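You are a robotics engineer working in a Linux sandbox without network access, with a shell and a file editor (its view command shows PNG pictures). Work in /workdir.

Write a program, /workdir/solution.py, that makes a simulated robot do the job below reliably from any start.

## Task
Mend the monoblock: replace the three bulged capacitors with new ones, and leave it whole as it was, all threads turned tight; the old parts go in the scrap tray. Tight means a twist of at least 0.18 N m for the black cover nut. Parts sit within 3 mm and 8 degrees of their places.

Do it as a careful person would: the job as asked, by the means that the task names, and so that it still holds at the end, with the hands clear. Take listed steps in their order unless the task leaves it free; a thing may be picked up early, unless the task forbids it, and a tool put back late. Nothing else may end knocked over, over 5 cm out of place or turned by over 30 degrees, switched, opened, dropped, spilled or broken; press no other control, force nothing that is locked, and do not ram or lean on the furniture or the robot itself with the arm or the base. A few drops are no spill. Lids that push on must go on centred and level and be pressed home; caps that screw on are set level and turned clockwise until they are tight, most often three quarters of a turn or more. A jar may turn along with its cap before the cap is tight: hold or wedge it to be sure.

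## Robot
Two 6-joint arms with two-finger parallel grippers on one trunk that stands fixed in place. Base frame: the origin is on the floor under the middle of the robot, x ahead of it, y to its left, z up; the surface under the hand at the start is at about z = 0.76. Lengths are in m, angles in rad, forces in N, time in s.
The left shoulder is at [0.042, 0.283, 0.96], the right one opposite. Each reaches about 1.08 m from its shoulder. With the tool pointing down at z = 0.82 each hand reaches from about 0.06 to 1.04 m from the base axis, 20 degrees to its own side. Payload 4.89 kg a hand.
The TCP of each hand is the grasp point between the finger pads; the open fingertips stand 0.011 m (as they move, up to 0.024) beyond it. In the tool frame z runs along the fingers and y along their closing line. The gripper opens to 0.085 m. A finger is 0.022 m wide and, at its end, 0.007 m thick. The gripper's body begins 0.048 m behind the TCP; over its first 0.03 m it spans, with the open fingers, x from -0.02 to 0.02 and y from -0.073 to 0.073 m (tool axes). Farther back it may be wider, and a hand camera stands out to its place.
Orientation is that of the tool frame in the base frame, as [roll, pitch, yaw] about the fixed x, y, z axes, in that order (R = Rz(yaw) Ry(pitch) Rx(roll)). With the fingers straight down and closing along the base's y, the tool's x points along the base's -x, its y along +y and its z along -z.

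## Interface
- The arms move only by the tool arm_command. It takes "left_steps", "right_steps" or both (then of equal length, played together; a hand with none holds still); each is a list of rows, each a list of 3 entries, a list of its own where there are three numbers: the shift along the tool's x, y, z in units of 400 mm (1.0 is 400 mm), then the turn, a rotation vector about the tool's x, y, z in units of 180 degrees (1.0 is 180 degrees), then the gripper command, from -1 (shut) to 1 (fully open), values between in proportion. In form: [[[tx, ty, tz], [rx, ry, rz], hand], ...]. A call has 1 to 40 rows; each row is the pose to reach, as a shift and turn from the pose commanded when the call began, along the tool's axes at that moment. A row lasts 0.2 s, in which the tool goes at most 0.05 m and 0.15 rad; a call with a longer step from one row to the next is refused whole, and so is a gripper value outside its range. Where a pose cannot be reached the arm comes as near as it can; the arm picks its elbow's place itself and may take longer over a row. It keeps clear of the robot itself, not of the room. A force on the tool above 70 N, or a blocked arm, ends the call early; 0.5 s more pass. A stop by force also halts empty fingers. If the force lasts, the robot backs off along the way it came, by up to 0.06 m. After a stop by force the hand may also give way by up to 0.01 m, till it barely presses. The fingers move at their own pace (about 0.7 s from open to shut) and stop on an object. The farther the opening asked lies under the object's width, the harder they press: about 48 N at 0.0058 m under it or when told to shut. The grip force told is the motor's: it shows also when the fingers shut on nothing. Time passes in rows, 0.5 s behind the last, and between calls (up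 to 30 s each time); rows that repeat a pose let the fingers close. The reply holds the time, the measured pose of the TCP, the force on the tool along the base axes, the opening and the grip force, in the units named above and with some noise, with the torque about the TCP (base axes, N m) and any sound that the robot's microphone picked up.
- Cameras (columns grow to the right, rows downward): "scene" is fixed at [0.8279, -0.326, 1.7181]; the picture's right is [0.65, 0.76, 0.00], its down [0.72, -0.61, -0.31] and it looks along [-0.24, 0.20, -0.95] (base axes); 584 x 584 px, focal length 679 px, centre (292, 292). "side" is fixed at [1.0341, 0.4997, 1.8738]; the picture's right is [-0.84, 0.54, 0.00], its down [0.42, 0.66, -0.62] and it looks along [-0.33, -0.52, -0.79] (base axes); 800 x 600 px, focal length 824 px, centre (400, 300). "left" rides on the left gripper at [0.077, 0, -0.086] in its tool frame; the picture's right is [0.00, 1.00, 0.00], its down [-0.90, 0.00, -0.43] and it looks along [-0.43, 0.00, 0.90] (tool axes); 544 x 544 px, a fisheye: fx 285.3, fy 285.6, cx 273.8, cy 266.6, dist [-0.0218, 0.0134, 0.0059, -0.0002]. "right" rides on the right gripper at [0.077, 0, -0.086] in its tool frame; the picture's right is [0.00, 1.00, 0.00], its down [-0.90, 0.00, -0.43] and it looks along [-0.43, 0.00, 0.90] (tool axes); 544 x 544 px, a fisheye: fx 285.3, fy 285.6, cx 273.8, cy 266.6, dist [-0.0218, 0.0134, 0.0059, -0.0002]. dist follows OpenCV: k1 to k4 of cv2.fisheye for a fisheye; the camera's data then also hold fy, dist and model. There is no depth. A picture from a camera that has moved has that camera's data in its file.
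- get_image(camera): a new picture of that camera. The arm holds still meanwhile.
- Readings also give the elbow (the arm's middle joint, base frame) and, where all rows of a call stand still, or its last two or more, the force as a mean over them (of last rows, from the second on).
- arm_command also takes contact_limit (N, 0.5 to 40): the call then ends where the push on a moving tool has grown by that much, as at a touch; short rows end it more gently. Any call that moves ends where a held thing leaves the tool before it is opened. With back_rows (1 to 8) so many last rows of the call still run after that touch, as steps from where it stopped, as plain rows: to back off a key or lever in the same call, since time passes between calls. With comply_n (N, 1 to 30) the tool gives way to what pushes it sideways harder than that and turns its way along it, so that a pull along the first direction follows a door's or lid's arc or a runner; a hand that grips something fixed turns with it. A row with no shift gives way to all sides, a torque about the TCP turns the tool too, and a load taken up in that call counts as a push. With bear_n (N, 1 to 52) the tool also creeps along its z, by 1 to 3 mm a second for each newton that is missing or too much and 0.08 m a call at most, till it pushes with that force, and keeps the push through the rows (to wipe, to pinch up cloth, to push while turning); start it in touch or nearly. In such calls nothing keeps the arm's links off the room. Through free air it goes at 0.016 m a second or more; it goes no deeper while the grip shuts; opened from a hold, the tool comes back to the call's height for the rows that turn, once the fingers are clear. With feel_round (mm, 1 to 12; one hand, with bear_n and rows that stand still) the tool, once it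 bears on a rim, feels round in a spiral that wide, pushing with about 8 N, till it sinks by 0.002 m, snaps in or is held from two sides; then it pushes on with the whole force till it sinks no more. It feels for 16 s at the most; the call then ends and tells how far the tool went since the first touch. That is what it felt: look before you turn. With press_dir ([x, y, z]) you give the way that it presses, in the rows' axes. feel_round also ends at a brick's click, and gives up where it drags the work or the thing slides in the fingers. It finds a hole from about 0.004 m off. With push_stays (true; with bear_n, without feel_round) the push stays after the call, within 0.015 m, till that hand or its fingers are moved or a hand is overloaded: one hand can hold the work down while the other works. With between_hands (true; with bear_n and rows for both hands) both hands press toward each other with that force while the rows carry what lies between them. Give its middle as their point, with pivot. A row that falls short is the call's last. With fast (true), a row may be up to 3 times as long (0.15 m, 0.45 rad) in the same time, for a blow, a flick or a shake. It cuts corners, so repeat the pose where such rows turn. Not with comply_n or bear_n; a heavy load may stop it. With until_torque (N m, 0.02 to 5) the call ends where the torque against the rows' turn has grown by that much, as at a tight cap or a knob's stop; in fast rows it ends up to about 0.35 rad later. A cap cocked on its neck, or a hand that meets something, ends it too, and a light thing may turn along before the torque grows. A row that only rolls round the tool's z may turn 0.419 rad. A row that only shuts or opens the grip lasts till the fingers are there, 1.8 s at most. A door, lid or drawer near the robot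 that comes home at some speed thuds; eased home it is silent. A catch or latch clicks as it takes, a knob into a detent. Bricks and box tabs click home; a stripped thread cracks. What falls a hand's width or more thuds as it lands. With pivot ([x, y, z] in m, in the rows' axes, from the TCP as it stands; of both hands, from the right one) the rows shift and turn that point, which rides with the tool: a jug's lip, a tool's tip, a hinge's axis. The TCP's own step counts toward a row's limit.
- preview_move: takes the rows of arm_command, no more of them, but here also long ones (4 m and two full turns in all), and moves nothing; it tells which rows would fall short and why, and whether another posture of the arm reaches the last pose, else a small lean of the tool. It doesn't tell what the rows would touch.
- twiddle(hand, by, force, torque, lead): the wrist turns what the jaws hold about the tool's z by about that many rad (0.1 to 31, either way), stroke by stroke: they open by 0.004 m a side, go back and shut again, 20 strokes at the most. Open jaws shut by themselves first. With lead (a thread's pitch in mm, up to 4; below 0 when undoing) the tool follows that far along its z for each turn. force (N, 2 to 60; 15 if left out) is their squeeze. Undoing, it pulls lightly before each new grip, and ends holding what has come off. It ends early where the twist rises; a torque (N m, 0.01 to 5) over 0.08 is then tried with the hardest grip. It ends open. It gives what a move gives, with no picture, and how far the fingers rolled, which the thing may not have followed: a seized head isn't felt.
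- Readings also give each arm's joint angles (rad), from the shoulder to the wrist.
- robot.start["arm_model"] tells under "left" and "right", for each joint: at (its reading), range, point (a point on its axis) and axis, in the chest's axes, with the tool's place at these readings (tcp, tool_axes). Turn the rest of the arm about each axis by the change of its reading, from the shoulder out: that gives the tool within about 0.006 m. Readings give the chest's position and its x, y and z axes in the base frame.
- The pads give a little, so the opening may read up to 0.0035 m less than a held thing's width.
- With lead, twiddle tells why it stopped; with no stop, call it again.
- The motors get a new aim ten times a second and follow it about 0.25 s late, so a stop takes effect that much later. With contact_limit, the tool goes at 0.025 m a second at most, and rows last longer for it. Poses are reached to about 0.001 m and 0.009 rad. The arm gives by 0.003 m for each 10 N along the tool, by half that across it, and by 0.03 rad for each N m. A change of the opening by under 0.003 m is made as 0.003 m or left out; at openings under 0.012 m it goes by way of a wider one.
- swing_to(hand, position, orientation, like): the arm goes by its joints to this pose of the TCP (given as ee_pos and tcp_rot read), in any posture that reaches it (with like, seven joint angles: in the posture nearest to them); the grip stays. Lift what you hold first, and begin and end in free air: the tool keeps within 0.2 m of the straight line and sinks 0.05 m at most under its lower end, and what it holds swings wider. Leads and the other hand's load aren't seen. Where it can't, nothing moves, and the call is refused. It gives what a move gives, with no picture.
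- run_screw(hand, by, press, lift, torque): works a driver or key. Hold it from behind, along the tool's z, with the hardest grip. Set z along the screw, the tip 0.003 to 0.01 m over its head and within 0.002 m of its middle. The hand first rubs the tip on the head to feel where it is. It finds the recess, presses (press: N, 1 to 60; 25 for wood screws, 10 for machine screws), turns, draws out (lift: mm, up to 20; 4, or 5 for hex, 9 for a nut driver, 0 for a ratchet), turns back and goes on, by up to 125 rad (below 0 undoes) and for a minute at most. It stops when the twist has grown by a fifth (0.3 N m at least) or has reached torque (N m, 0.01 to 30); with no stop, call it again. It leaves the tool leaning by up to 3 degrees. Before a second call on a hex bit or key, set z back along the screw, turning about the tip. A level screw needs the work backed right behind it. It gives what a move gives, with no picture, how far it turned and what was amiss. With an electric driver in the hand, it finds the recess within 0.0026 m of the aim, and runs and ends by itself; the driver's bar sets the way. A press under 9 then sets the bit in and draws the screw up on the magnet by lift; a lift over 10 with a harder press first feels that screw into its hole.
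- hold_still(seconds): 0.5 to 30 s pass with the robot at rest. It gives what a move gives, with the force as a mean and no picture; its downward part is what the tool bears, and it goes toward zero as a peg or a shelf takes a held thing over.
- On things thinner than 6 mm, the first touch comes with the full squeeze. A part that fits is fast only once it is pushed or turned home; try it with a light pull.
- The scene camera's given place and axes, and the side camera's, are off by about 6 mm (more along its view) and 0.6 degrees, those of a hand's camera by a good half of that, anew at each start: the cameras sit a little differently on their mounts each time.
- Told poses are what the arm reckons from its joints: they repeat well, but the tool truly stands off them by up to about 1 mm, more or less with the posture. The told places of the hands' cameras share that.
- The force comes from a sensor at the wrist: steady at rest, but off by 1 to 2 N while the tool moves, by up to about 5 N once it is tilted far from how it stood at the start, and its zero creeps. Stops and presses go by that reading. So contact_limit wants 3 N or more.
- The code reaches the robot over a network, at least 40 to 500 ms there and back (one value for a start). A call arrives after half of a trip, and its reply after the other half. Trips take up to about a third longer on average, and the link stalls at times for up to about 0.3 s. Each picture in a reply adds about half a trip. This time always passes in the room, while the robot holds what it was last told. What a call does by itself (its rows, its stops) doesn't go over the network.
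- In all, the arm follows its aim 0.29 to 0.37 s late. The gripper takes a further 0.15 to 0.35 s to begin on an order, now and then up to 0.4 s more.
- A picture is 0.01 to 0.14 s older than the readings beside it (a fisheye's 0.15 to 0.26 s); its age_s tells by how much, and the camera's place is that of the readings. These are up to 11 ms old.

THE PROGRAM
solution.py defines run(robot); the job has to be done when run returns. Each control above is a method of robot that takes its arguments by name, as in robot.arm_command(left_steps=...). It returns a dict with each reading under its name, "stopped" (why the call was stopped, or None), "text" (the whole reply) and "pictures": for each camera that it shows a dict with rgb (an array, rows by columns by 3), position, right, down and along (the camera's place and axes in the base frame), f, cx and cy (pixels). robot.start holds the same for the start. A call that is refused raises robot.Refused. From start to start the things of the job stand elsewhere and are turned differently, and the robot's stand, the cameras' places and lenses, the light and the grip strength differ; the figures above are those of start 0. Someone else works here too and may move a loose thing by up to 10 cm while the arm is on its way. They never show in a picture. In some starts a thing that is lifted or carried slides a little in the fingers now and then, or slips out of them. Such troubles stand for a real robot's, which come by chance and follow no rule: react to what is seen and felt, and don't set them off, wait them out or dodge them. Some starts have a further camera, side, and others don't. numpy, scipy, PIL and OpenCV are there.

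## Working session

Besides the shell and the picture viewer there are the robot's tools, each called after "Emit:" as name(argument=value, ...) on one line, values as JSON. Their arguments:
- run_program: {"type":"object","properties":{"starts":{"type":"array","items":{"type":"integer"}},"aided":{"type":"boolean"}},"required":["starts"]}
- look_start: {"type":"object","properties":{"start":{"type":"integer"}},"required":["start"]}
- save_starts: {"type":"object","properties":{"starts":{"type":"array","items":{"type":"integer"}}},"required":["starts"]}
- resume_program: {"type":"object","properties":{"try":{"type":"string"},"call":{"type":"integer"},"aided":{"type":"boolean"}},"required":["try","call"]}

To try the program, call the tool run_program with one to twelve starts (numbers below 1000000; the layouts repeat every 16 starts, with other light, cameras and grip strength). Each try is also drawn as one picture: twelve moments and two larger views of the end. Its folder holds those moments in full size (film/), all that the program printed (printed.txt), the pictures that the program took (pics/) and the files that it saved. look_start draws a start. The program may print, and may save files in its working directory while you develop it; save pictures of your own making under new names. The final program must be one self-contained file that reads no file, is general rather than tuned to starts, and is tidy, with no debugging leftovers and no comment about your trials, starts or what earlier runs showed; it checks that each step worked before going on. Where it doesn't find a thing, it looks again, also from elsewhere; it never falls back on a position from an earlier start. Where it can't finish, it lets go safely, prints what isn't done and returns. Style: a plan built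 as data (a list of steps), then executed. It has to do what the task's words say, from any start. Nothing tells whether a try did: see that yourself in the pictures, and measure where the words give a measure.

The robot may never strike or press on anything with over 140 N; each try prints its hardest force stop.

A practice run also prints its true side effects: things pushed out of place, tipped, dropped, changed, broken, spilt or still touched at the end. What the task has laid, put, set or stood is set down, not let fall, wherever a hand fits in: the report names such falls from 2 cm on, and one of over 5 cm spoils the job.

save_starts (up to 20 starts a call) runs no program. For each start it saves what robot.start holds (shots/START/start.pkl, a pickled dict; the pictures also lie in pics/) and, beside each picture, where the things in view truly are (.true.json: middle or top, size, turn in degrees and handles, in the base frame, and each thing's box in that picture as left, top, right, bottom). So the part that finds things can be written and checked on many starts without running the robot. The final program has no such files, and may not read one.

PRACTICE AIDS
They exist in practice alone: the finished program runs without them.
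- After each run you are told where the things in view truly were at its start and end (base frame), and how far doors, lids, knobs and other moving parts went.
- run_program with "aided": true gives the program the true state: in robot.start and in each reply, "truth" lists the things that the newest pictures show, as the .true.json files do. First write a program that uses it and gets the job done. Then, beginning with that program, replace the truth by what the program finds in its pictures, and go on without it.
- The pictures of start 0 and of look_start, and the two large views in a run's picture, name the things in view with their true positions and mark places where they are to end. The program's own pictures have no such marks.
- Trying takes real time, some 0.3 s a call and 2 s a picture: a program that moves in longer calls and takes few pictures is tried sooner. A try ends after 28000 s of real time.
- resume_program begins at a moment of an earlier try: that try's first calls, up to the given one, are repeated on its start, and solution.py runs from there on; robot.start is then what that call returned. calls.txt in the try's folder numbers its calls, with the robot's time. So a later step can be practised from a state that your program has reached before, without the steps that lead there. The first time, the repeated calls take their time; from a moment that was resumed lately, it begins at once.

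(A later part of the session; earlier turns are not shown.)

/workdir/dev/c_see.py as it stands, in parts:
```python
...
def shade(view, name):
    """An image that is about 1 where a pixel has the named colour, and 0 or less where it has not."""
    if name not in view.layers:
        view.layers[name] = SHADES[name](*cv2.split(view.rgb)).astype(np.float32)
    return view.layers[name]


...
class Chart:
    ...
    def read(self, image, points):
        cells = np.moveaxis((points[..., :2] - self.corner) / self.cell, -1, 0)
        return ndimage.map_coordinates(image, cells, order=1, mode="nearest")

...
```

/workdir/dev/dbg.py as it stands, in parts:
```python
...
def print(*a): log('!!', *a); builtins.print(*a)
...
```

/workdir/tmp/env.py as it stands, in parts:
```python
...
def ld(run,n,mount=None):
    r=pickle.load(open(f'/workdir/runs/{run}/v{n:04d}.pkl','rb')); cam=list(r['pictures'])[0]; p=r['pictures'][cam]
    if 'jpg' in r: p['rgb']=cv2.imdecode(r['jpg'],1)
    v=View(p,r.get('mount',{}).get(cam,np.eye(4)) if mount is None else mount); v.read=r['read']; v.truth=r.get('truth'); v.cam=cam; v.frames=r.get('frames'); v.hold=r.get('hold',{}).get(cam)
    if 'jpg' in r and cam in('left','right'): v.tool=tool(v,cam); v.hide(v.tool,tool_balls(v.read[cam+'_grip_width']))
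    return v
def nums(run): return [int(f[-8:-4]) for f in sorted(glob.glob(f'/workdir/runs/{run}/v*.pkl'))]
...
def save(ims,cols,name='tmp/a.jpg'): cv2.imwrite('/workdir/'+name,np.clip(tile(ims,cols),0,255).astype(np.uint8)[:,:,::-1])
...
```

```bash
cd /workdir && cat dev/f_skills.py && sed -n 1,200p dev/e_things.py
```

```text
# ---------------------------------------------------------------- handling

class Worker:
    """Both arms at the bench: going, looking, picking up and setting down."""

    def __init__(self, robot, things):
        self.link = Link(robot)
        self.hands = self.right, self.left = Hand(self.link, "right"), Hand(self.link, "left")
        self.room = Room(0.76, things)
        self.dice = np.random.default_rng(0)

    def other(self, hand):
        return self.left if hand is self.right else self.right

    def nearest(self, point):
        return min(self.hands, key=lambda hand: np.linalg.norm(point - hand.chain.base))

    def park(self, hand):
        place = pose(self.room.parking(hand.chain.base[1]), fingers_down())
        if apart(hand.aim, place) > 0.02:
            self.go(hand, place, alone=False)

    def free_fingers(self, hand):
        """Rises, with the fingers still, till they have room to go to the opening asked."""
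        tools = [shifted(hand.aim, UP * z) for z in np.arange(0, 0.08, 0.01)]
        least = min(self.room.clearance(hand.aim, hand.balls()) - 0.001, 0.004)
        if rise := np.argmax(self.room.clearance(tools, hand.sweep()) > least):
            asked, hand.opening = hand.opening, hand.width
            hand.slide(hand.chain.within_reach(tools[rise], 0.002), 0.02)
            hand.opening = asked

    def go(self, hand, goal, alone=True):
        other = self.other(hand)
        if alone:
            self.park(other)
        if np.linalg.norm(hand.aim[:3, 3] - hand.now[:3, 3]) > 0.002 and abs(hand.push) < 3:
            hand.aim = pose(hand.now[:3, 3], hand.aim[:3, :3])
        self.free_fingers(hand)
        way = [hand.aim] + route(self.room, hand, goal, arm_balls(other, other.now, other.width))
        if stopped := hand.play(way[1:]):
            reached = np.argmin(np.abs(np.array(way) - hand.now).sum((1, 2)))
            hand.slide(way[max(reached - 1, 0)], 0.01)
            raise Trouble(f"the {hand.side} arm was stopped on its way: {stopped}")

    # ---- looking

    def circle(self, hand, point, rise):
        """Pictures of a point from three sides."""
        if not hand.held:
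            hand.opening = 0.085
        above = pose(point + UP * rise, fingers_down(hand.facing(point)))
        for _ in range(30):
            above = hand.chain.within_reach(above, 0.006)
            tools = [swivelled(above, above[:3, 3], turn) for turn in np.linspace(-2, 2, 11)]
            if self.room.clearance(tools, hand.balls(0.085)).min() > 0.012:
                break
            above = shifted(above, UP * 0.008)
        if abs(wrap(yaw_of(hand.aim) - yaw_of(tools[0]))) > abs(wrap(yaw_of(hand.aim) - yaw_of(tools[-1]))):
            tools.reverse()
        self.go(hand, tools[0])
        views = [hand.look()]
        for part in (tools[1:6], tools[6:]):
            hand.play(part + part[-1:])
            views.append(hand.look())
        for view in views if hand.held else []:
            view.hide_load(hand.load_balls())
        return views

    def locate(self, hand, thing, spot=None, rise=0.05, outside=()):
        """Finds a thing from close by, above a spot of it. If it is not where it was, it is sought from higher up,
        and what shows from there counts only once a close look bears it out."""
        last, refuted = thing.frame, []
        for higher in (0.0, 0.07, 0.14):
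            for afar in (higher, 0.0, 0.0):
                known = thing.frame
                views = self.circle(hand, thing.middle() if spot is None else carry(known, spot), rise + afar)
                if not thing.find(views, self.room, reach=0.13 + afar, outside=[*outside, *refuted]):
                    break
                if not afar and np.linalg.norm((thing.frame - known)[:3, 3]) < 0.025:
                    return views
            refuted += [] if thing.frame is last else [block(thing.frame, *post(0.015, 0))]
            thing.frame = last
        raise Trouble(f"the {thing.name} is not to be seen")

    def sight(self, thing, view):
        """The thing's frame as one picture shows it; None if it is not where it is known to be."""
        frame, match = fit([view], thing.looks, thing.frame, (0.005, 0.005, 0.0001, 0, 0, 0.05), 0.006, np.eye(3))
        return frame if match > 0.6 * GOOD_MATCH and apart(frame, thing.frame) < thing.play * (1 + thing.fallen) else None

    def check_hold(self, hand):
        """Measures how the held thing sits in the fingers. Returns the picture."""
        view, slack = hand.look(), (0.003, 0.0004, 0.0015, 0.003, 0.04, 0.003)
        frame, match = fit([view], hand.held.held_looks(), view.tool @ hand.hold, slack, 0.006, view.tool[:3, :3])
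        if match > GOOD_MATCH:
            hand.hold = inverse(view.tool) @ frame
        return view

    # ---- picking up

    def choose(self, hands, thing, grasps, costs, sequel=None, least=0.0005):
        """The cheapest clear way to take a thing, for which the sequel finds a way on: hand, grasp, opening."""
        options = []
        spans = np.array([thing.span(grasp) for grasp in grasps])
        for rank, hand in enumerate(hands):
            for span in np.unique(spans):
                for play, cost in ((0.013, 0.0), (0.005, 0.25)):
                    k = np.flatnonzero(spans == span)
                    tools = thing.frame @ grasps[k]
                    gaps = self.room.leeway(hand, tools, span + play, [thing], thing.clear_height + 0.016)
                    prices = (costs[k] + cost + 0.5 * rank + 120 * np.maximum(0.004 - gaps, 0)
                              + 0.03 * np.abs(hand.chain.joints(tools)[0][:, 5]) + (0.1 + 0.5 * thing.misses) * self.dice.random(len(k)))
                    options += [(price, hand, grasps[i], span + play) for price, i, gap in zip(prices, k, gaps) if gap > least]
        for _, hand, grasp, opening in sorted(options, key=lambda option: option[0])[:60]:
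            if sequel is None or sequel(hand, grasp):
                return hand, grasp, opening
        return None

    def hover(self, hand, thing, grasp, opening):
        """Goes before a thing and makes sure that it is still there."""
        hand.opening = opening
        self.go(hand, backed(thing.frame @ grasp, HOVER))
        view = hand.look()
        if all(self.sight(part, view) is None for part in self.room.things if part is thing or part.mounted and thing.mounted):
            raise Trouble(f"the {thing.name} is no longer where it was")

    def take_hold(self, hand, thing, grasp):
        """From hovering: goes in, gently, and shuts the fingers on the thing."""
        target, span = thing.frame @ grasp, thing.span(grasp)
        tips = UP * tip_depth(span)
        thing.misses += 1
        hand.settle(backed(target, HOVER), tips, 0.0012)
        blocked = hand.shift(target[:3, 2] * (HOVER - 0.022), 0.01, contact_limit=5)
        if not blocked:
            hand.settle(backed(target, 0.022), tips, 0.0006)
            blocked = hand.feel(target[:3, 2] * 0.022, 0.003)
        if blocked:
            if (target[:3, 3] - hand.now[:3, 3]) @ target[:3, 2] > 0.0025:
                raise Trouble(f"something is in the fingers' way to the {thing.name}")
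            hand.shift(UP * 0.001)
        hand.unladen = hand.push
        if not hand.pinch(span):
            raise Trouble(f"the fingers did not close on the {thing.name}")
        hand.hold, thing.misses = inverse(grasp), 0
        hand.hold[[0, 2], 3] = (inverse(hand.now) @ thing.frame)[[0, 2], 3]

    def lift(self, hand, thing, by, limit=15, step=0.004):
        """Lifts what the fingers grip; lets it back if it does not come free."""
        start, was = hand.aim, (thing.frame, thing.mounted)
        hand.held, hand.held_width, thing.frame, thing.mounted = thing, hand.width, None, False
        stopped = hand.shift(UP * by, step, contact_limit=limit)
        if stopped and not hand.heard("pop") or hand.push < hand.unladen - 8:
            hand.held, (thing.frame, thing.mounted) = None, was
            hand.slide(start, step, contact_limit=limit)
            raise Trouble(f"the {thing.name} does not come free")

    def pick(self, thing, hand, grasp, opening):
        self.hover(hand, thing, grasp, opening)
        self.take_hold(hand, thing, grasp)
        self.lift(hand, thing, thing.clear_height + 0.012)

    # ---- setting down

    def berths(self, hand, hold, opening, frames, costs, sequel=None):
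        """Those of the frames at which the hand can set down a thing that it holds so, the cheapest first."""
        joints, spare = hand.chain.joints(frames @ inverse(hold))
        order = np.argsort(costs + 0.02 * np.abs(joints[:, 5] - hand.chain.joints(hand.aim)[0][5]))
        frames = frames[order[spare[order] > 0.004]]
        for batch in np.array_split(frames[:2000], min(len(frames) // 100 + 1, 20)):
            gaps = self.room.leeway(hand, pose(UP * 0.004) @ batch @ inverse(hold), opening)
            yield from (frame for frame in batch[gaps > 0.004] if sequel is None or sequel(frame))

    def bring(self, hand, frame, above):
        """Carries the held thing to above a frame. Returns a picture of what is around it."""
        self.go(hand, hand.chain.within_reach(shifted(frame @ inverse(hand.hold), UP * above), 0.002))
        view = self.check_hold(hand)
        view.hide_load(hand.load_balls())
        return view

    def lower(self, hand, frame, clear=0.0):
        """Lowers the held thing to a frame till it bears. Returns how far above the frame that was."""
        near = shifted(frame @ inverse(hand.hold), UP * (clear + 0.005))
        hand.slide(shifted(near, (hand.aim[:3, 3] - near[:3, 3]) * [0, 0, 1]))
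        hand.unladen = hand.push
        if not hand.slide(near, 0.005, contact_limit=5) and hand.push < hand.unladen + 3:
            hand.settle(near, hand.hold[:3, 3])
            hand.feel(-UP * (clear + 0.013), 0.0015, 3.0)
        return hand.load_above(frame)

    def release(self, hand, frame):
        """Opens the fingers and draws them back."""
        thing, hand.held = hand.held, None
        thing.frame = frame
        hand.relax()
        hand.grip(hand.width + 0.012)
        hand.slide(hand.chain.within_reach(backed(hand.aim, HOVER), 0.002), 0.014)

    def set_down(self, hand, frames, costs, sequel=None, base=None, clear=0.0):
        """Sets the held thing down at one of the frames, which may lie on a base. Tells whether one would do."""
        tried, heights, known, sidesteps = [], [], base and base.frame, (0, 0.001, -0.001, 0.0005)
        for frame in self.berths(hand, hand.hold, hand.width + 0.016, frames, costs, sequel):
            if len(tried) < len(sidesteps) and all(apart(frame, other) > 0.015 for other in tried):
                tried.append(frame)
                view = self.bring(hand, frame, clear + 0.02)
                if base:
                    if (seen := self.sight(base, view)) is None:
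                        self.locate(hand, base)
                        if apart(known, seen := base.frame) > 0.002:
                            raise Trouble(f"the {base.name} is no longer where it was")
                        self.bring(hand, frame, clear + 0.02)
                    frame = seen @ pose((sidesteps[len(heights)], 0, 0)) @ inverse(known) @ frame
                heights.append(self.lower(hand, frame, clear))
                level_ground = not clear and len(heights) > 1 and np.ptp(heights[-2:]) < 0.0015 and heights[-1] > -0.007
                if abs(heights[-1]) < (0.003 if clear else 0.004) or level_ground:
                    self.release(hand, frame)
                    return True
                hand.shift(UP * 0.015)
        return False


# ---------------------------------------------------------------- things

def post(radius, top, x=0.0, y=0.0):
    return radius, radius, top, x, y, radius


def walls(half_x, half_y, top, thick):
    return ([(thick / 2, half_y, top, side * (half_x - thick / 2)) for side in (-1, 1)]
            + [(half_x, thick / 2, top, 0.0, side * (half_y - thick / 2)) for side in (-1, 1)])


def axial_frame(place, axis, across=-UP):
    """The frame of a round thing: z along its axis, x as near as can be to across."""
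    y = np.cross(axis, across)
    y = unit(y if np.linalg.norm(y) > 0.1 else np.cross(axis, [1, 0, 0]))
    return pose(place, np.stack([np.cross(y, axis), y, axis], 1))


def on_its_side(radius, yaw, hold):
    """The frame of a round thing that lies on the origin, with the hand that holds it above."""
    return axial_frame(UP * radius, heading(yaw)) @ flat_pose(0, 0, 0, -bearing(hold[2, :3]))


STUDS, PEGS, SOCKETS, ROW = (-0.083, 0.083), (-0.068, 0.068), (0.042, 0.0, -0.042), 0.022
CIRCUIT, LID, STUD_TOP, FOAM_TOP = 0.022, 0.076, 0.083, 0.013


class Thing:
    """A thing that stands flat; its frame is at its foot. The first of its looks is what it is sought by."""

    name, looks, shape = "", [], []
    width = grip_height = clear_height = 0.0
    least_match, play = GOOD_MATCH, 0.003

    def __init__(self, seat=None):
        self.frame, self.seat, self.mounted = None, seat, seat is not None
        self.fallen, self.misses = False, 0

    def solids(self):
        return [block(self.frame, *solid) for solid in self.shape]

    def balls(self):
        half_x, half_y, top = self.shape[0][:3]
        size = half_x - 0.002 if self.looks[0].radius else (half_x - 0.002, half_y - 0.002)
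        rim = Prism("", size, 0, count=max(12, int((half_x + half_y) / 0.003))).points
        return np.vstack([np.c_[rim + UP * z, np.full(len(rim), 0.002)] for z in np.linspace(0.002, top, int(top / 0.02) + 2)])

    def middle(self):
        return carry(self.frame, UP * self.looks[0].high)

    def held_looks(self):
        return self.looks

    def drop(self, frame):
        self.frame, self.mounted, self.fallen = flat_pose(*frame[:3, 3], yaw_of(frame)), False, True

    def refit(self, views, frame, width=0.006, askew=False):
        return fit(views, self.looks, frame, (0.01, 0.01, 0.012, 0.3, 0.3, 0.1) if askew else (0.01, 0.01, 0.001, 0, 0, 0.1), width)

    def search(self, views, room, centre, reach, count=4):
        """Where the pictures show such a thing: frames and matches. What has fallen may lie askew on anything."""
        board = room.bench + BOARD_HEIGHT
        levels = set() if self.mounted else {room.bench, board, room.floor(centre, [self])}
        levels |= set() if self.seat is None else {board + self.seat[2, 3]}
        found = [self.refit(views, seed, 0.01) for level in levels
                 for seed in candidates(views, self.looks[0], level, centre, reach, count)]
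        for level in board + np.arange(0, 0.09, 0.015) if self.fallen else ():
            for seed in candidates(views, self.looks[0], level, centre, reach, count):
                frame, match = self.refit(views, self.refit(views, seed, 0.012, True)[0], 0.005, True)
                if frame[2, 2] > 0.998:
                    frame, match = self.refit(views, flat_pose(*frame[:3, 3], yaw_of(frame)), 0.003)
                found.append((frame, 0.85 * match * (room.bench - 0.002 < frame[2, 3] < board + 0.1 and frame[2, 2] > 0.8)))
        return found

    def find(self, views, room, centre=None, reach=0.13, outside=()):
        """Updates its frame from the pictures; tells whether they show it, outside the solids given."""
        known = self.frame
        found = self.search(views, room, known[:3, 3] if centre is None else centre, reach)
        if known is not None:
            frame, match = self.refit(views, known)
            found.append((frame, 1.15 * match))
        rivals = [*outside, *(other.solids()[0] for other in room.things if other is not self and other.frame is not None
                              and other.looks[0].colour == self.looks[0].colour)]
        found = [(frame, match) for frame, match in found if match > self.least_match and room.holds(frame[:3, 3])
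                 and all(outline_distance(rival, frame[:3, 3]) > 0.002 for rival in rivals)]
        if found:
            self.frame = self.steadied(max(found, key=lambda one: one[1])[0], views, room)
        return bool(found)

    def steadied(self, frame, views, room):
        """The frame turned by halves to the way the thing was known to face."""
        facing = 0.0 if self.frame is None else yaw_of(self.frame)
        return frame @ flat_pose(0, 0, 0, np.pi * (abs(wrap(yaw_of(frame) - facing)) > QUARTER))

    def span(self, grasp):
        return self.width

    def resting(self, yaw, hold):
        """Its frame when a hand that holds it so has set it down on the origin."""
        return flat_pose(0, 0, 0, yaw)

    def grasp(self, yaw, tilt):
        """A tool pose in its frame that takes it from above."""
        return backed(pose(UP * (self.grip_height + 0.006 * abs(tilt)), fingers_down(yaw, tilt)), tip_depth(self.width))

    def grasps(self):
        """The ways to take it, and what each costs."""
        ways = grid((QUARTER, -QUARTER), (0, 0.1, -0.1, 0.2, -0.2))
        return np.array([self.grasp(yaw, tilt) for yaw, tilt in ways]), 3 * np.abs(ways[:, 1])


class Board(Thing):
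    """Its shape takes in the floor space before the bench, past either end, where furniture stands."""

    name = "job board"
    looks = [Prism("teal", (0.115, 0.37), 0, BOARD_HEIGHT, count=160)]
    shape = [(0.115, 0.37, BOARD_HEIGHT)] + [(0.5, 0.4, 0.28, -0.75, y) for y in (-0.97, 0.97)]


class Foam(Thing):
    name = "foam strip"

    def __init__(self, half_length):
        super().__init__()
        self.looks = [Prism("pink", (0.015, half_length), 0, FOAM_TOP), Prism("pink", (0.0015, half_length), FOAM_TOP, hole=True)]
        self.shape = [(0.015, half_length, FOAM_TOP)]
        self.slots = grid([0], np.linspace(0.018 - half_length, half_length - 0.018, int(half_length / 0.01)), [FOAM_TOP])

    def berths(self):
        """Frames of a capacitor that stands with its pins in the slot."""
        return self.frame @ spread([Cap.upright(QUARTER), Cap.upright(-QUARTER)], self.slots)


class Tray(Thing):
    name = "scrap tray"
    looks = [Prism("yellow", (0.0745, 0.0475), 0, 0.025, count=80)]
    shape = [(0.075, 0.0475, 0.004)] + walls(0.075, 0.0475, 0.025, 0.004)
    floor = grid(np.arange(-0.066, 0.067, 0.002), np.arange(-0.038, 0.039, 0.002), [0.004])
    filled = 0

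    def contents(self, views):
        """The points of its floor, 2 mm apart, that something lies on."""
        points = carry(self.frame, self.floor + UP * Cap.RADIUS)
        seen = np.array([view.sample(view.usable, points) for view in views]) > 0
        yellow = np.array([view.sample(shade(view, "yellow"), points) for view in views]) * seen
        return self.floor[seen.any(0) & (yellow.max(0) < 0.55 * np.percentile(yellow.max(0), 60))]


class Chassis(Thing):
    name = "chassis"
    looks = ([Prism("green", (0.06, 0.095), 0.03, count=80, sides=(0, 2)), Prism("black", (0.06, 0.1), 0.03, count=100, sides=(1, 3))]
             + [Prism("green", 0.017, CIRCUIT + 0.0006, x=ROW, y=y, hole=True, count=14) for y in SOCKETS])
    shape = ([(0.065, 0.1, CIRCUIT), (0.065, 0.108, 0.018), (0.0135, 0.046, 0.038, -0.038, -0.042), (0.0135, 0.026, 0.026, -0.039, 0.045)]
             + walls(0.065, 0.1, 0.03, 0.004) + [post(0.0045, STUD_TOP, y=y) for y in STUDS] + [post(0.004, 0.062, ROW, y) for y in PEGS])

    def socket(self, views, y):
        """A capacitor's seat in an empty socket, with x toward the socket's white half."""
        ways = heading(np.arange(36) * np.pi / 18)
        points = carry(self.frame, np.vstack([ways * r for r in (0.009, 0.012, 0.015)]) + (ROW, y, CIRCUIT))
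        green = np.max([view.sample(shade(view, "green"), points) * view.sample(view.usable, points) for view in views], 0)
        mark = -np.clip(green, 0, 0.6).reshape(3, -1).mean(0) @ ways / len(ways)
        if np.linalg.norm(mark) < 0.06:
            raise Trouble("the white mark of a socket is not to be seen")
        return axial_frame((ROW, y, CIRCUIT + Cap.HALF), -UP, heading(bearing(mark) - wrap(bearing(mark), QUARTER)))

    def rests(self, y):
        """Tool poses in which shut fingers bear on the bare strip beside a socket, and the lever that each gives."""
        ways = grid((-0.002, -0.012, -0.017, -0.022), np.arange(-0.048, 0.09, 0.012), np.arange(12) * np.pi / 6,
                    (-0.35, -0.5, -0.65, -0.8, 0.45, 0.65))
        edges = grid((-1, 1), (-1, 1)) * (0.065, 0.1)
        levers = ((0.4 * np.abs(edges) + np.abs(ways[:, None, :2] - edges)) / np.abs(edges - (ROW, y))).min((1, 2))
        tools = [pose((x, y, CIRCUIT), fingers_down(yaw, tilt)) @ pose((0.011 * np.sign(tilt), 0, -tip_depth(0))) for x, y, yaw, tilt in ways]
        return self.frame @ np.array(tools)[levers > 0.72], levers[levers > 0.72]


class Cover(Thing):
    name = "cover"
    looks = [Prism("red", (0.065, 0.1), 0, 0.046, count=80)]
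    shape = [(0.065, 0.1, 0.046), (0.006, 0.04, 0.066)] + [(0.013, 0.095, 0.051, x) for x in (-0.051, 0.051)]
    width, grip_height, clear_height = 0.012, 0.051, 0.053


class Bar(Thing):
    name = "hold-down bar"
    looks = [Prism("white", (0.009, 0.076), 0, 0.005, count=80)] + [Prism("white", 0.003, 0.005, y=y, hole=True, count=20) for y in PEGS]
    shape = [(0.009, 0.076, 0.005), (0.004, 0.035, 0.017)]
    width, grip_height, clear_height = 0.008, 0.0072, 0.008

    def refit(self, views, frame, width=0.006, askew=False):
        """The note and the chassis's sides are as white as the bar, but lack its plain ends with a hole in each."""
        frame, match = super().refit(views, frame, width, askew)
        rings = heading(np.arange(12) * np.pi / 6) * vec(0.0012, 0.0025, 0.0047, 0.006)[:, None, None]
        end = np.vstack([*rings + (0, PEGS[1], 0), grid(np.linspace(-0.006, 0.006, 5), np.linspace(0.043, 0.061, 10), [0])])
        points, shown = carry(frame, end * [[[1, 1, 0]], [[1, -1, 0]]] + UP * 0.005), np.zeros(2)
        for view in views:
            inner, outer, plain = np.split(view.sample(shade(view, "white"), points), [24, 48], 1)
            hole = np.percentile(outer, 12, axis=1) - np.percentile(inner, 12, axis=1)
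            shown = np.maximum(shown, hole * (plain.std(1) < 0.13 * plain.mean(1)) * view.sample(view.usable, points).all(1))
```

```bash
cd /workdir && cat > tmp/t30.py <<'EOF'
exec(open('/workdir/tmp/env.py').read())
run='030_start62'
ims=[]
for n in nums(run):
    if 140<=n<=166:
        v=ld(run,n); print(n,v.cam)
        ims.append(v.rgb); s=np.clip(shade(v,'black'),0,1)*255; ims.append(np.dstack([s]*3))
save(ims[:16],4)
EOF
python3 tmp/t30.py
```

```text
146 left
156 left
158 left
160 left
162 left
164 left
166 left
```

View /workdir/tmp/a.jpg

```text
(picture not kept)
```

```bash
cd /workdir && sed -n 200,435p dev/e_things.py
```

```text
            shown = np.maximum(shown, hole * (plain.std(1) < 0.13 * plain.mean(1)) * view.sample(view.usable, points).all(1))
        return frame, match * (1.0 if self.mounted else np.clip(shown / 0.2, 0, 1).mean())

    def search(self, views, room, centre, reach, count=4):
        """It is also sought by its two holes."""
        found, level = super().search(views, room, centre, reach, count), room.bench + BOARD_HEIGHT
        chart, ring = Chart(centre, reach + PEGS[1], 0.001), np.abs(np.hypot(*np.indices((13, 13)) - 6) - 5.3) < 1
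        plane = chart.plane(level + 0.005)
        flats = [view.sample(shade(view, "white"), plane) * view.sample(view.usable, plane) for view in views]
        score = np.max([cv2.erode(flat, ring.astype(np.uint8)) - cv2.blur(flat, (4, 4)) for flat in flats], 0)
        holes = chart.place(np.argwhere((score == ndimage.maximum_filter(score, 7)) & (score > 0.3)), level)
        return found + [self.refit(views, flat_pose(*(a + b) / 2, bearing(a - b) + QUARTER), 0.002) for a, b in combinations(holes, 2)
                        if not self.mounted and abs(np.linalg.norm(a - b) - np.ptp(PEGS)) < 0.003]

    def grasps(self):
        ways = grid((QUARTER, -QUARTER), np.arange(-4, 5) / 10, (0, 0.02, -0.02))
        return np.array([shifted(self.grasp(yaw, tilt), (0, y, 0)) for yaw, tilt, y in ways]), np.abs(ways) @ (0, 3, 30)


class Nut(Thing):
    """A knurled head on a narrow collar. One that has fallen over is turned back a quarter at a time."""

    RADIUS, COLLAR, HEAD = 0.012, 0.0048, 0.0094
    FLIP = pose(UP * 2 * HEAD, spin([np.pi, 0, 0]))
    name = "cover nut"
    looks = [Prism("black", RADIUS, COLLAR, 0.014)]
    shape = [post(RADIUS, 0.014)]
    width, grip_height, clear_height = 2 * RADIUS, 0.004, 0.007
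    least_match = 0.6

    def search(self, views, room, centre, reach, count=4):
        """A fallen one is also sought on its head, and on its edge, where the collar hides some of its outline."""
        found = super().search(views, room, centre, reach, count)
        for level in {room.bench + BOARD_HEIGHT, room.floor(centre, [self])} if self.fallen else ():
            for seed in candidates(views, self.looks[0], level, centre, reach, count):
                for way in [-UP, *heading(np.arange(4) * np.pi / 4)]:
                    frame = axial_frame(seed[:3, 3] + UP * self.HEAD, way) @ pose(-UP * self.HEAD)
                    frame, match = self.refit(views, self.refit(views, frame, 0.012, True)[0], 0.004, True)
                    found.append((frame, match * (1.2 if abs(frame[2, 2]) < 0.2 else 0.85)))
        return found

    def steadied(self, frame, views, room):
        """The collar's side shows in the head's height where it lies, and in its outline where it stands on edge."""
        def collar_shows(frame):
            rim = carry(frame, heading(np.arange(12) * np.pi / 6) * 0.006 + UP * 0.0015)
            return sum((np.clip(view.sample(shade(view, "black"), rim), 0.3, 0.9) - 0.9) @ view.sample(view.usable, rim) for view in views)

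        if not self.fallen:
            return frame
        if abs(frame[2, 2]) < 0.8:
            return max((frame, frame @ self.FLIP), key=collar_shows)
        head = carry(frame, UP * self.HEAD)
        upright = not 0 < head[2] - room.floor(head, [self]) < self.HEAD - self.COLLAR / 2
        return frame if upright == (frame[2, 2] > 0) else frame @ self.FLIP

    def resting(self, yaw, hold):
        if hold[2, 2] < 0:
            return super().resting(yaw, hold)
        return on_its_side(self.RADIUS, yaw, hold) @ pose(-UP * self.HEAD)

    def top_grasps(self, tilts):
        ways = grid(np.arange(24) * np.pi / 12, tilts)
        return np.array([self.grasp(yaw, tilt) for yaw, tilt in ways]), np.abs(ways[:, 1])

    def grasps(self):
        grasps, costs = self.top_grasps(np.arange(-4, 5) * 0.15)
        from_below = [self.FLIP @ pose(UP * 0.011, fingers_down(yaw, side * np.pi / 4)) @ pose((0.004 * side, 0, -tip_depth(self.width)))
                      for yaw, side in grid(np.arange(24) * np.pi / 12, (1, -1))]
        return np.concatenate([grasps, from_below]), vec(costs, np.full(len(from_below), 3))


def cap_grasp(azimuth, lean, side, along, depth):
    """A tool pose in a capacitor's frame that closes across it; at lean 0 the fingers point the way of the pins."""
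    out = heading(azimuth)
    z, x = UP * np.cos(lean) + out * np.sin(lean), side * (out * np.cos(lean) - UP * np.sin(lean))
    return pose(UP * along + z * (depth - tip_depth(Cap.width)), np.stack([x, np.cross(z, x), z], 1))


class Cap(Thing):
    """A capacitor. Its frame is in the middle of its can, with z along the pins and x toward the stripe."""

    RADIUS, HALF, PINS = 0.0125, 0.015, 0.007
    width, clear_height = 2 * RADIUS, PINS
    play = 0.006

    def __init__(self, colour, seat=None):
        super().__init__(seat)
        self.name, self.least_match = ("new capacitor", GOOD_MATCH) if colour == "blue" else ("bulged capacitor", 0.38)
        self.looks = [Prism(colour, self.RADIUS, -self.HALF, self.HALF, count=32)]
        self.face = Prism(colour, 0.0085, -self.HALF, hole=True, count=24)
        self.tries = 0

    @classmethod
    def upright(cls, yaw):
        """Its frame where the can stands on the origin."""
        return axial_frame(UP * cls.HALF, -UP, heading(yaw))

    def resting(self, yaw, hold):
        """On its side; if it is held by one end, on the other."""
        if hold[2, 2] > 0.75:
            return shifted(self.upright(yaw + QUARTER), UP * self.PINS)
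        return flat_pose(0, 0, self.HALF, yaw) if hold[2, 2] < -0.75 else on_its_side(self.RADIUS, yaw, hold)

    @property
    def standing(self):
        return self.frame[2, 2] < -0.9

    def solids(self):
        upright = abs(self.frame[2, 2])
        flat = np.sqrt(max(0.0, 1 - upright ** 2))
        frame = flat_pose(*self.frame[:3, 3], float(bearing(self.frame[:3, 2])))
        top = self.HALF * upright + self.RADIUS * flat + self.PINS * max(0.0, self.frame[2, 2])
        return [block(frame, self.HALF * flat + self.RADIUS * upright, self.RADIUS, top, rounding=self.RADIUS * upright)]

    def balls(self):
        rim = heading(np.arange(10) * np.pi / 5) * (self.RADIUS - 0.003)
        points = np.vstack([rim + UP * z for z in (-0.012, 0, 0.012)] + [UP * (self.HALF + self.PINS - 0.003)])
        return np.c_[points, np.full(len(points), 0.003)]

    def middle(self):
        return self.frame[:3, 3]

    def held_looks(self):
        return self.looks + [self.face]

    def drop(self, frame):
        self.frame, self.mounted = frame, False

    def refit(self, views, frame, width=0.006):
        """Its outline has to show and to match. The side of one that stands is in shadow, so its top counts too;
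        a brown one that lies has to be brown all over, since the bench's grain can mimic its outline."""
        can, slack = self.looks[0], (0.005, 0.005, 0.005, 0.3, 0.3, 0)
        frame, match = fit(views, [can], frame, slack, width)
        ways = np.tile(can.normals, (5, 1))
        side = ways * self.RADIUS + UP * np.repeat(np.linspace(-0.011, 0.011, 5), len(can.normals))[:, None]
        if abs(frame[2, 2]) > 0.75:
            top = Prism(can.colour, self.RADIUS, np.sign(frame[2, 2]) * self.HALF, count=64)
            frame, match = fit(views, [can, top], frame, slack, 0.003)
        elif can.colour == "brown":
            lit = carry(frame, side[ways @ frame[2, :3] > 0.3])
            match *= min(np.mean(np.max([view.sample(shade(view, "brown"), lit) for view in views], 0) > 0.45) / 0.5, 1)
        shown = sum(view.sample(view.usable, carry(frame, 1.4 * side)).mean() ** 4 for view in views)
        return frame, match * min(shown / 1.8, 1)

    def search(self, views, room, centre, reach, count=4):
        blob, found, tried = Prism(self.looks[0].colour, 0.0135, 0), [], []
        ways = [UP, *heading(np.arange(4) * np.pi / 4), *unit(heading(np.arange(4) * QUARTER) + 1.4 * UP)]
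        for seed in [s for rise in (0.016, 0.036, 0.056) for s in candidates(views, blob, room.bench + rise, centre, reach, count, room.holds)]:
            near = [view for view in views if room.in_sight(view, seed[:3, 3])]
            near = sorted(near, key=lambda view: np.linalg.norm(view.eye - seed[:3, 3]))[:5]
            place = fit(near, self.looks, seed, (0.01, 0.01, 0.015, 0, 0, 0), 0.012)[0][:3, 3]
            new = all(np.linalg.norm(place - other) > 0.008 for other in tried)
            if new and len(near) > 1 and room.bench < place[2] < room.floor(place) + 0.05:
                tried.append(place)
                found.append(max((self.refit(near, axial_frame(place, way)) for way in ways), key=lambda one: one[1]))
        found.sort(key=lambda one: -one[1])
        return [one for k, one in enumerate(found) if all(apart(one[0], better) > 0.018 for better, _ in found[:k])]

    def steadied(self, frame, views, room):
        return frame

    def side_grasps(self, leans, sides, alongs, depths):
        """Ways to take it across the can, from no flatter than the gripper allows, and what each costs."""
        ways = grid(np.arange(24) * np.pi / 12, leans, sides, alongs, depths)
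        grasps = np.array([cap_grasp(*way) for way in ways])
        tools = self.frame @ grasps
        cant, steep = np.abs(tools[:, 2, 1]), -tools[:, 2, 2]
        costs = 1.5 * cant + 0.3 * (1 - steep) + 15 * np.abs(ways[:, 3] - alongs[0]) + 250 * np.abs(ways[:, 4] - depths[0])
        good = (cant < 0.52) & (steep > 0.6)
        return grasps[good], costs[good]

    def top_grasps(self):
        return self.side_grasps((0, 0.06, 0.12, 0.2), (1, -1), (0.007,), (0,))

    def slanted_grasps(self):
        """Ways to take it so that it can be stood on its pins."""
        return self.side_grasps((0.91, 0.82), (1,), (0, -0.002), (0.005, 0.004))

    def end_grasps(self):
        """Ways to take it by its two ends, above the pins."""
        ways = grid(np.arange(-4, 5) * 0.13, (1, -1), (0, 0.005, -0.005), (0, 0.1, -0.1))
        frames = [pose(axes=np.stack([side * np.cross(UP, heading(turn)), side * UP, heading(turn)], 1))
                  @ pose((offset, 0, -0.0068), spin([cant, 0, 0])) @ pose(-UP * tip_depth(2 * self.HALF)) for turn, side, offset, cant in ways]
        return np.array(frames), 0.7 + np.abs(ways) @ (1, 0, 40, 5)

    def foot_grasps(self):
        """Ways to take it from above where its pins point up."""
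        grasps, costs = self.side_grasps(np.pi - np.arange(1, 6) * 0.11, (1, -1), (0, 0.004, 0.008), (0,))
        return grasps, costs + 0.5

    def grasps(self):
        """Ways to take it so that it can be set down elsewhere."""
        across = self.side_grasps(QUARTER + np.arange(-4, 5) * 0.2, (1, -1), (0, 0.005, -0.005), (0.006, 0.0035, 0.0015))
        others = self.end_grasps() if abs(self.frame[2, 2]) < 0.3 else self.foot_grasps()
        return tuple(np.concatenate(both) for both in zip(across, others))

    def span(self, grasp):
        return 2 * self.HALF if abs(grasp[2, 1]) > 0.7 else self.width

    def read_ends(self, views, room):
        """Points its frame along the pins: the other end has a bare metal disc. Levels it where it lies or stands."""
        place, pins = self.frame[:3, 3], self.frame[:3, 2]
        views = [view for view in views if room.in_sight(view, place)]
        if abs(pins[2]) < 0.2 or abs(pins[2]) > 0.99:
            pins = unit(pins * [1, 1, 0]) if abs(pins[2]) < 0.2 else UP
            slack = (0.002, 0.002, 0.002, 0, 0, 0.1 * (pins[2] == 0))
            self.frame = fit(views, self.looks, axial_frame(place, pins), slack, 0.002, np.eye(3))[0]
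        ring, evidence = heading(np.arange(24) * np.pi / 12), 0.0
        for view in views:
            eye = carry(inverse(self.frame), view.eye)
            end = UP * np.sign(eye[2]) * self.HALF
            points, square = carry(self.frame, np.vstack([ring * 0.0107, ring * 0.005]) + end), abs(unit(eye - end)[2])
            if square > 0.25 and view.sample(view.usable, points).all():
                outer, inner = np.median(view.sample(shade(view, self.looks[0].colour), points).reshape(2, -1), 1)
                evidence -= np.sign(eye[2]) * square * np.clip(outer, 0, 1) * (0.6 - inner / max(outer, 0.1))
        self.frame = axial_frame(self.frame[:3, 3], self.frame[:3, 2] * (1 if evidence >= 0 else -1))

    def read_stripe(self, views, frame):
        """The frame turned so that its x points at the white mark on the top, or None if that doesn't show."""
        angles = np.radians(np.arange(360))
        points = carry(frame, np.vstack([heading(angles) * r for r in (0.0098, 0.0105, 0.0112)]) - UP * self.HALF)
        total, weight = np.zeros(360), np.zeros(360)
        for view in views:
            square = -unit(carry(inverse(frame), view.eye))[2]
            blue = view.sample(shade(view, "blue"), points).reshape(3, -1).mean(0)
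            if square > 0.3 and np.median(blue) > 0.25:
                seen = square * view.sample(view.usable, points).reshape(3, -1).min(0)
                total, weight = total + seen * np.clip(1 - blue / np.median(blue), -0.2, 1), weight + seen
        pale, offset = total / (weight + 0.05), np.abs(wrap(angles))
        kernel = (offset < 0.45) / np.mean(offset < 0.45) - ((offset > 0.6) & (offset < 1.0)) / np.mean((offset > 0.6) & (offset < 1.0))
        score = np.array([pale @ np.roll(kernel, k) for k in range(360)]) / 360
        if score.max() < 0.4:
            return None
        offset = wrap(angles - angles[np.argmax(score)])
        mark = np.clip(2 * pale - 0.5, 0, 1) * (np.abs(offset) < 0.8)
        return frame @ flat_pose(0, 0, 0, angles[np.argmax(score)] + mark @ offset / mark.sum())
```

```bash
cd /workdir && cat dev/b_hand.py | sed -n 1,90p; grep -n "GOOD_MATCH =" dev/*.py; cat dev/dbg.py | sed -n 1,162p
```

```text
# ---------------------------------------------------------------- cameras

class View:
    """One picture with the camera that took it."""

    def __init__(self, picture, mount=np.eye(4)):
        self.rgb = np.asarray(picture["rgb"], np.float32)
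        axes = np.stack([picture["right"], picture["down"], picture["along"]], 1)
        self.told = pose(picture["position"], Rotation.from_matrix(axes).as_matrix())
        self.frame = self.told @ mount
        self.focal = vec(picture["f"], picture.get("fy", picture["f"]))
        self.centre = vec(picture["cx"], picture["cy"])
        self.fisheye = picture.get("model") == "fisheye"
        self.dist = vec(picture.get("dist", []), np.zeros(5))[:5]
        rows, columns = np.indices(self.rgb.shape[:2])
        lens = np.hypot(columns - self.centre[0], rows - self.centre[1]) < 1.05 * self.focal[0]
        self.usable = (lens | (not self.fisheye)).astype(np.uint8)
        self.layers, self.tool = {}, None

    @property
    def eye(self):
        return self.frame[:3, 3]

    def pixels(self, points):
        p = (np.asarray(points) - self.eye) @ self.frame[:3, :3]
        k = self.dist
        if self.fisheye:
            r = np.hypot(p[..., 0], p[..., 1]) + 1e-12
            angle = np.arctan2(r, p[..., 2])
            a2 = np.minimum(angle * angle, 2.0)
            flat = p[..., :2] * (angle * (1 + a2 * (k[0] + a2 * (k[1] + a2 * (k[2] + a2 * k[3])))) / r)[..., None]
        else:
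            flat = p[..., :2] / np.maximum(p[..., 2:], 1e-6)
            r2 = np.minimum((flat * flat).sum(-1), 1.0)
            flat = flat * (1 + r2 * (k[0] + r2 * (k[1] + r2 * k[4])))[..., None]
        return self.centre + self.focal * flat

    def hide(self, tool, balls):
        """Marks the pixels that these balls of a tool cover as not usable."""
        centres = carry(tool, balls[:, :3])
        depth = (centres - self.eye) @ self.frame[:3, 2]
        sizes = self.focal[0] * (1.25 * balls[:, 3] + 0.001) / np.linalg.norm(centres - self.eye, axis=1)
        for (u, v), size in zip(self.pixels(centres[depth > 0.02]), sizes[depth > 0.02]):
            cv2.circle(self.usable, (int(u), int(v)), int(size + 1), 0, -1)

    def hide_load(self, balls):
        """Marks all that lies behind a held thing as not usable."""
        points = carry(self.tool, (balls[:, None, :3] + 2 * balls[:, None, 3:] * grid(*[(-0.6, 0.6)] * 3)).reshape(-1, 3))
        cv2.fillConvexPoly(self.usable, cv2.convexHull(self.pixels(points).astype(np.int32)), 0)

    def sample(self, image, points, outside=0):
        """Values of an image of this view at points in the room."""
        uv = self.pixels(points).astype(np.float32)
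        flat = uv.reshape(-1, 2)
        rows = np.concatenate([flat, np.zeros((512 - len(flat) % 512, 2), np.float32)]).reshape(-1, 512, 2)
        values = cv2.remap(image, rows, None, cv2.INTER_LINEAR, borderValue=(outside,) * 4)
        return values.reshape(-1, *image.shape[2:])[:len(flat)].reshape(uv.shape[:-1] + image.shape[2:])


# ---------------------------------------------------------------- arms

class Link:
    """The line to the robot; keeps the newest readings."""

    def __init__(self, robot):
        self.robot, self.last = robot, robot.start

    def call(self, name, **arguments):
        try:
            reply = getattr(self.robot, name)(**arguments)
        except self.robot.Refused as refusal:
            raise Trouble(f"the robot refused {name}: {refusal}") from refusal
        if "t" in reply:
            self.last = reply
        return reply


class Hand:
    """One arm with its gripper and camera."""

    def __init__(self, link, side):
        self.link, self.side = link, side
        self.chain = Chain(link.robot.start, side)
        self.aim = self.now
        self.opening = min(self.width, 0.085)
        self.mount = np.eye(4)
        self.camera = inverse(self.now) @ View(link.robot.start["pictures"][side]).told
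        self.held, self.hold, self.held_width = None, np.eye(4), 0.0
dev/a_core.py:14:GOOD_MATCH = 0.3


import pickle, time, traceback, builtins, io, copyreg
np.set_printoptions(precision=4, suppress=True, linewidth=200)
LOG = open('log.txt', 'w', buffering=1)
def log(*a, **k): builtins.print(*a, file=LOG, **k)
def print(*a): log('!!', *a); builtins.print(*a)
_call = Link.call
TRUTH = [[]]
COUNT = [0]
T0 = time.time()
def _logged(self, name, **a):
    r = _call(self, name, **a)
    COUNT[0] += 1
    if COUNT[0] > 1450: raise RuntimeError('too long')
    if r.get('truth'): TRUTH[0] = r['truth']
    if name == 'get_image':
        d = dict(r); d['read'] = {k: v for k, v in self.last.items() if k not in ('pictures', 'truth', 'arm_model')}
        d['pictures'] = {c: dict(p, rgb=None) for c, p in r['pictures'].items()}
        d['jpg'] = cv2.imencode('.png', np.asarray(r['pictures'][a['camera']]['rgb']))[1]
        job = JOB[0]
        if job:
            d['mount'] = {h.side: h.mount for h in job.hands}
            d['frames'] = [(t.name, t.frame) for t in job.room.things]
            d['hold'] = {h.side: (h.held.name, h.hold) for h in job.hands if h.held}
        pickle.dump(d, open('v%04d.pkl' % COUNT[0], 'wb'))
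        log('   [%d] pic %s' % (COUNT[0], a['camera']))
    else:
        s = a.get('hand') or ('left' if 'left_steps' in a else 'right')
        extra = [l[:170] for l in r['text'].split('\n') if not l.startswith(('stops so far', 'left_', 'right_', 't:', 'chest', 'right joints', 'left joints'))]
        opt = {k: v for k, v in a.items() if not k.endswith('steps') and k not in ('hand', 'press_dir')}
        log('   [%d] %.1f %s n%d' % (COUNT[0], r['t'], s[0].upper(), len(a.get(s + '_steps', []))), *['%.4f' % x for x in r[s + '_ee_pos']], 'y%.3f' % wrap(r[s + '_tcp_rot'][2] + np.pi), 'F', *r[s + '_force'], 'Tz', r[s + '_ft_torque'][2],
            'w', r[s + '_grip_width'], r[s + '_grip_force'], opt or '', extra or '')
    return r
Link.call = _logged
JOB = [None]
def show(x):
    if isinstance(x, np.ndarray) and x.shape == (4, 4): return '<%.4f %.4f %.4f y%.1f z%s>' % (*x[:3, 3], np.degrees(yaw_of(x)), x[:3, 2].round(2))
    if isinstance(x, Thing): return x.name + (show(x.frame) if x.frame is not None else '')
    if isinstance(x, Hand): return x.side
    if isinstance(x, View): return 'view'
    if isinstance(x, (list, tuple)): return '(' + ' '.join(show(y) for y in x[:4]) + ')'
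    if isinstance(x, (float, np.floating)): return '%.4f' % x
    if isinstance(x, np.ndarray): return str(x) if x.size < 5 else 'arr%d' % len(x)
    return 'fn' if callable(x) else str(x)
def traced(cls, *names):
    for n in names:
        if hasattr(cls, n):
            def make(f, n=n):
                def g(self, *a, **k):
                    t0 = time.process_time()
                    r = f(self, *a, **k)
                    log('  ', n, *[show(x) for x in a if not isinstance(x, (list, View))][:3], '->', show(r) if n != 'locate' else '', ('cpu %.1f' % (time.process_time() - t0)) if n == 'choose' else 'm%.2f' % LAST[0] if n == 'sight' else '')
                    return r
                return g
            setattr(cls, n, make(getattr(cls, n)))
traced(Worker, 'locate', 'choose', 'lower', 'sight', 'set_down')
traced(Job, 'nut_work', 'examine', 'stand', 'tighten')
traced(Hand, 'holds_fast')
traced(Cap, 'read_stripe')
traced(Chassis, 'socket')
traced(Tray, 'contents')
_fit = fit
LAST = [0]
def fit(*a, **k):
    r = _fit(*a, **k); LAST[0] = r[1]; return r
_ch = Worker.check_hold
def _ch2(self, hand):
    old = hand.hold.copy(); r = _ch(self, hand)
    log('   hold', hand.held.name, 'match %.2f' % LAST[0], 'shift', ((hand.hold - old)[:3, 3] * 1000).round(2), 'turn', np.degrees(turn_between(old, hand.hold)).round(2)); return r
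Worker.check_hold = _ch2
class _P(pickle.Pickler):
    def persistent_id(self, o):
        if isinstance(o, Link): return 'link'
        if isinstance(o, type) and globals().get(o.__name__) is o: return o.__name__
        if isinstance(o, Prism): return None
_carry_out = carry_out
STEP = [0]
def carry_out(job, name, *a):
    JOB[0] = job
    log('== step', STEP[0], name, 'call', COUNT[0], 'wall %d' % (time.time() - T0))
    for v in job.views: v.layers = {}
    views = job.views
    job.views = []
    for v in views:
        w = View.__new__(View); w.__dict__ = dict(v.__dict__, rgb=cv2.imencode('.png', v.rgb.astype(np.uint8))[1]); job.views.append(w)
    with open('state%02d.pkl' % STEP[0], 'wb') as f: _P(f).dump((COUNT[0], job))
    job.views = views
    STEP[0] += 1
    if STEP[0] > STOP: return False
    try:
        if FLIPS and STEP[0] == 5: flip_test(job)
        return _carry_out(job, name, *a)
    except Exception:
        log(traceback.format_exc()); builtins.print(traceback.format_exc()[-600:]); return False
def restore(data, link):
    class U(pickle.Unpickler):
        def persistent_load(self, i): return link if i == 'link' else globals()[i]
    n, job = U(io.BytesIO(data)).load()
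    for v in job.views: v.rgb = cv2.imdecode(v.rgb, 1).astype(np.float32)
    return n, job
RESUME, STOP = None, 99
DROP = 0; FLIPS = False
def flip_test(job):
    global DROP
    keep, DROP = DROP, 0
    for k, nut in enumerate(job.nuts):
        try:
            for quarter in range(k + 1):
                job.locate(job.nearest(nut.middle()), nut)
                g, c = nut.grasps()
                sel = (np.abs(c - 0.6) < 1e-6) if quarter == 0 else c == 3
                way = job.choose([job.nearest(nut.middle())], nut, g[sel], c[sel]); job.pick(nut, *way); hand = way[0]
                frames = job.room.free_spots(nut.balls()[:, :3], 'black', np.arange(4) * QUARTER, 0.025)
                rest = on_its_side(0.012, 0, hand.hold) @ pose(-UP * Nut.HEAD) if quarter == 0 else pose(-UP * 0.0048) @ Nut.FLIP
                ok = job.set_down(hand, frames @ rest, np.linalg.norm(frames[:, :3, 3] - hand.now[:3, 3], axis=1))
                log('!! FLIPPED', k, quarter, ok, show(nut)); nut.fallen = True
        except Trouble as e: log('!! flip test', e); job.let_go()
        nut.drop(shifted(nut.frame, UP * 0.05))
        log('!! RIGHTED', _carry_out(job, 'right', job.clear_away, nut), show(nut))
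    DROP = keep
_lift = Worker.lift
FUSE = [None]; DICE = [None]; DROPS = {}
def _lift2(self, hand, thing, *a, **k):
    if DICE[0] is None: DICE[0] = np.random.default_rng(int(abs(hand.link.robot.start['left_joint angles'][1]) * 1e4) + int(thing.frame[0, 3] * 1e5))
    FUSE[0] = int(DICE[0].integers(8, 24)) + max(0, 0 if thing.name != 'cover' else int(DICE[0].integers(0, 14))) if DICE[0].random() < DROP * 0.5 ** DROPS.get(thing.name, 0) else None
    return _lift(self, hand, thing, *a, **k)
Worker.lift = _lift2
_release = Worker.release
def _release2(self, *a):
    FUSE[0] = None
    return _release(self, *a)
Worker.release = _release2
def _dropping(self, name, **a):
    key = 'left_steps' if 'left_steps' in a else 'right_steps'
    hand = JOB[0] and getattr(JOB[0], key[:-6])
    if name == 'arm_command' and FUSE[0] is not None and hand.held:
        rows = a[key]
        if FUSE[0] >= len(rows) or 'bear_n' in a or a.get('contact_limit') == 40: FUSE[0] = max(FUSE[0] - len(rows), 0)
        else:
            k, FUSE[0] = FUSE[0], None; DROPS[hand.held.name] = DROPS.get(hand.held.name, 0) + 1
            wide = (hand.held_width + 0.012) / 0.085 * 2 - 1
            rows = rows[:k] + [[r[0], r[1], wide] for r in rows[k:k + 3]]
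            _logged(self, name, **{key: rows})
            r = _logged(self, name, **{key: [[[0, 0, 0], [0, 0, 0], -1]]})
            log('!! DROPPED', hand.held.name, show(hand.now @ hand.hold)); r['stopped'] = 'dropped'
            return r
    return _logged(self, name, **a)
Link.call = _dropping
def run(robot):
    if robot.start['t'] > 0:
        import glob
        best = []
        for f in [f for pattern in RESUME for f in glob.glob('/workdir/runs/' + pattern)]:
            n, job = restore(open(f, 'rb').read(), Link(robot))
            t = float([l for l in open(f[:-11] + 'calls.txt') if l.startswith('%d ' % n)][0].split()[1])
            best.append((sum(np.linalg.norm(h.aim[:3, 3] - h.now[:3, 3]) for h in job.hands) + 0.001 * abs(t - robot.start['t']), f, n, job))
        off, f, COUNT[0], job = min(best, key=lambda b: b[0]); STEP[0] = int(f[-6:-4]); print('resumed', f[13:], '%.4f' % off)
    else: job = Job(robot)
    steps = plan(job)[STEP[0]:]
    while steps and carry_out(job, *steps[0]): steps.pop(0)
    print('LEFT', len(steps), 't', job.link.last['t'])
```

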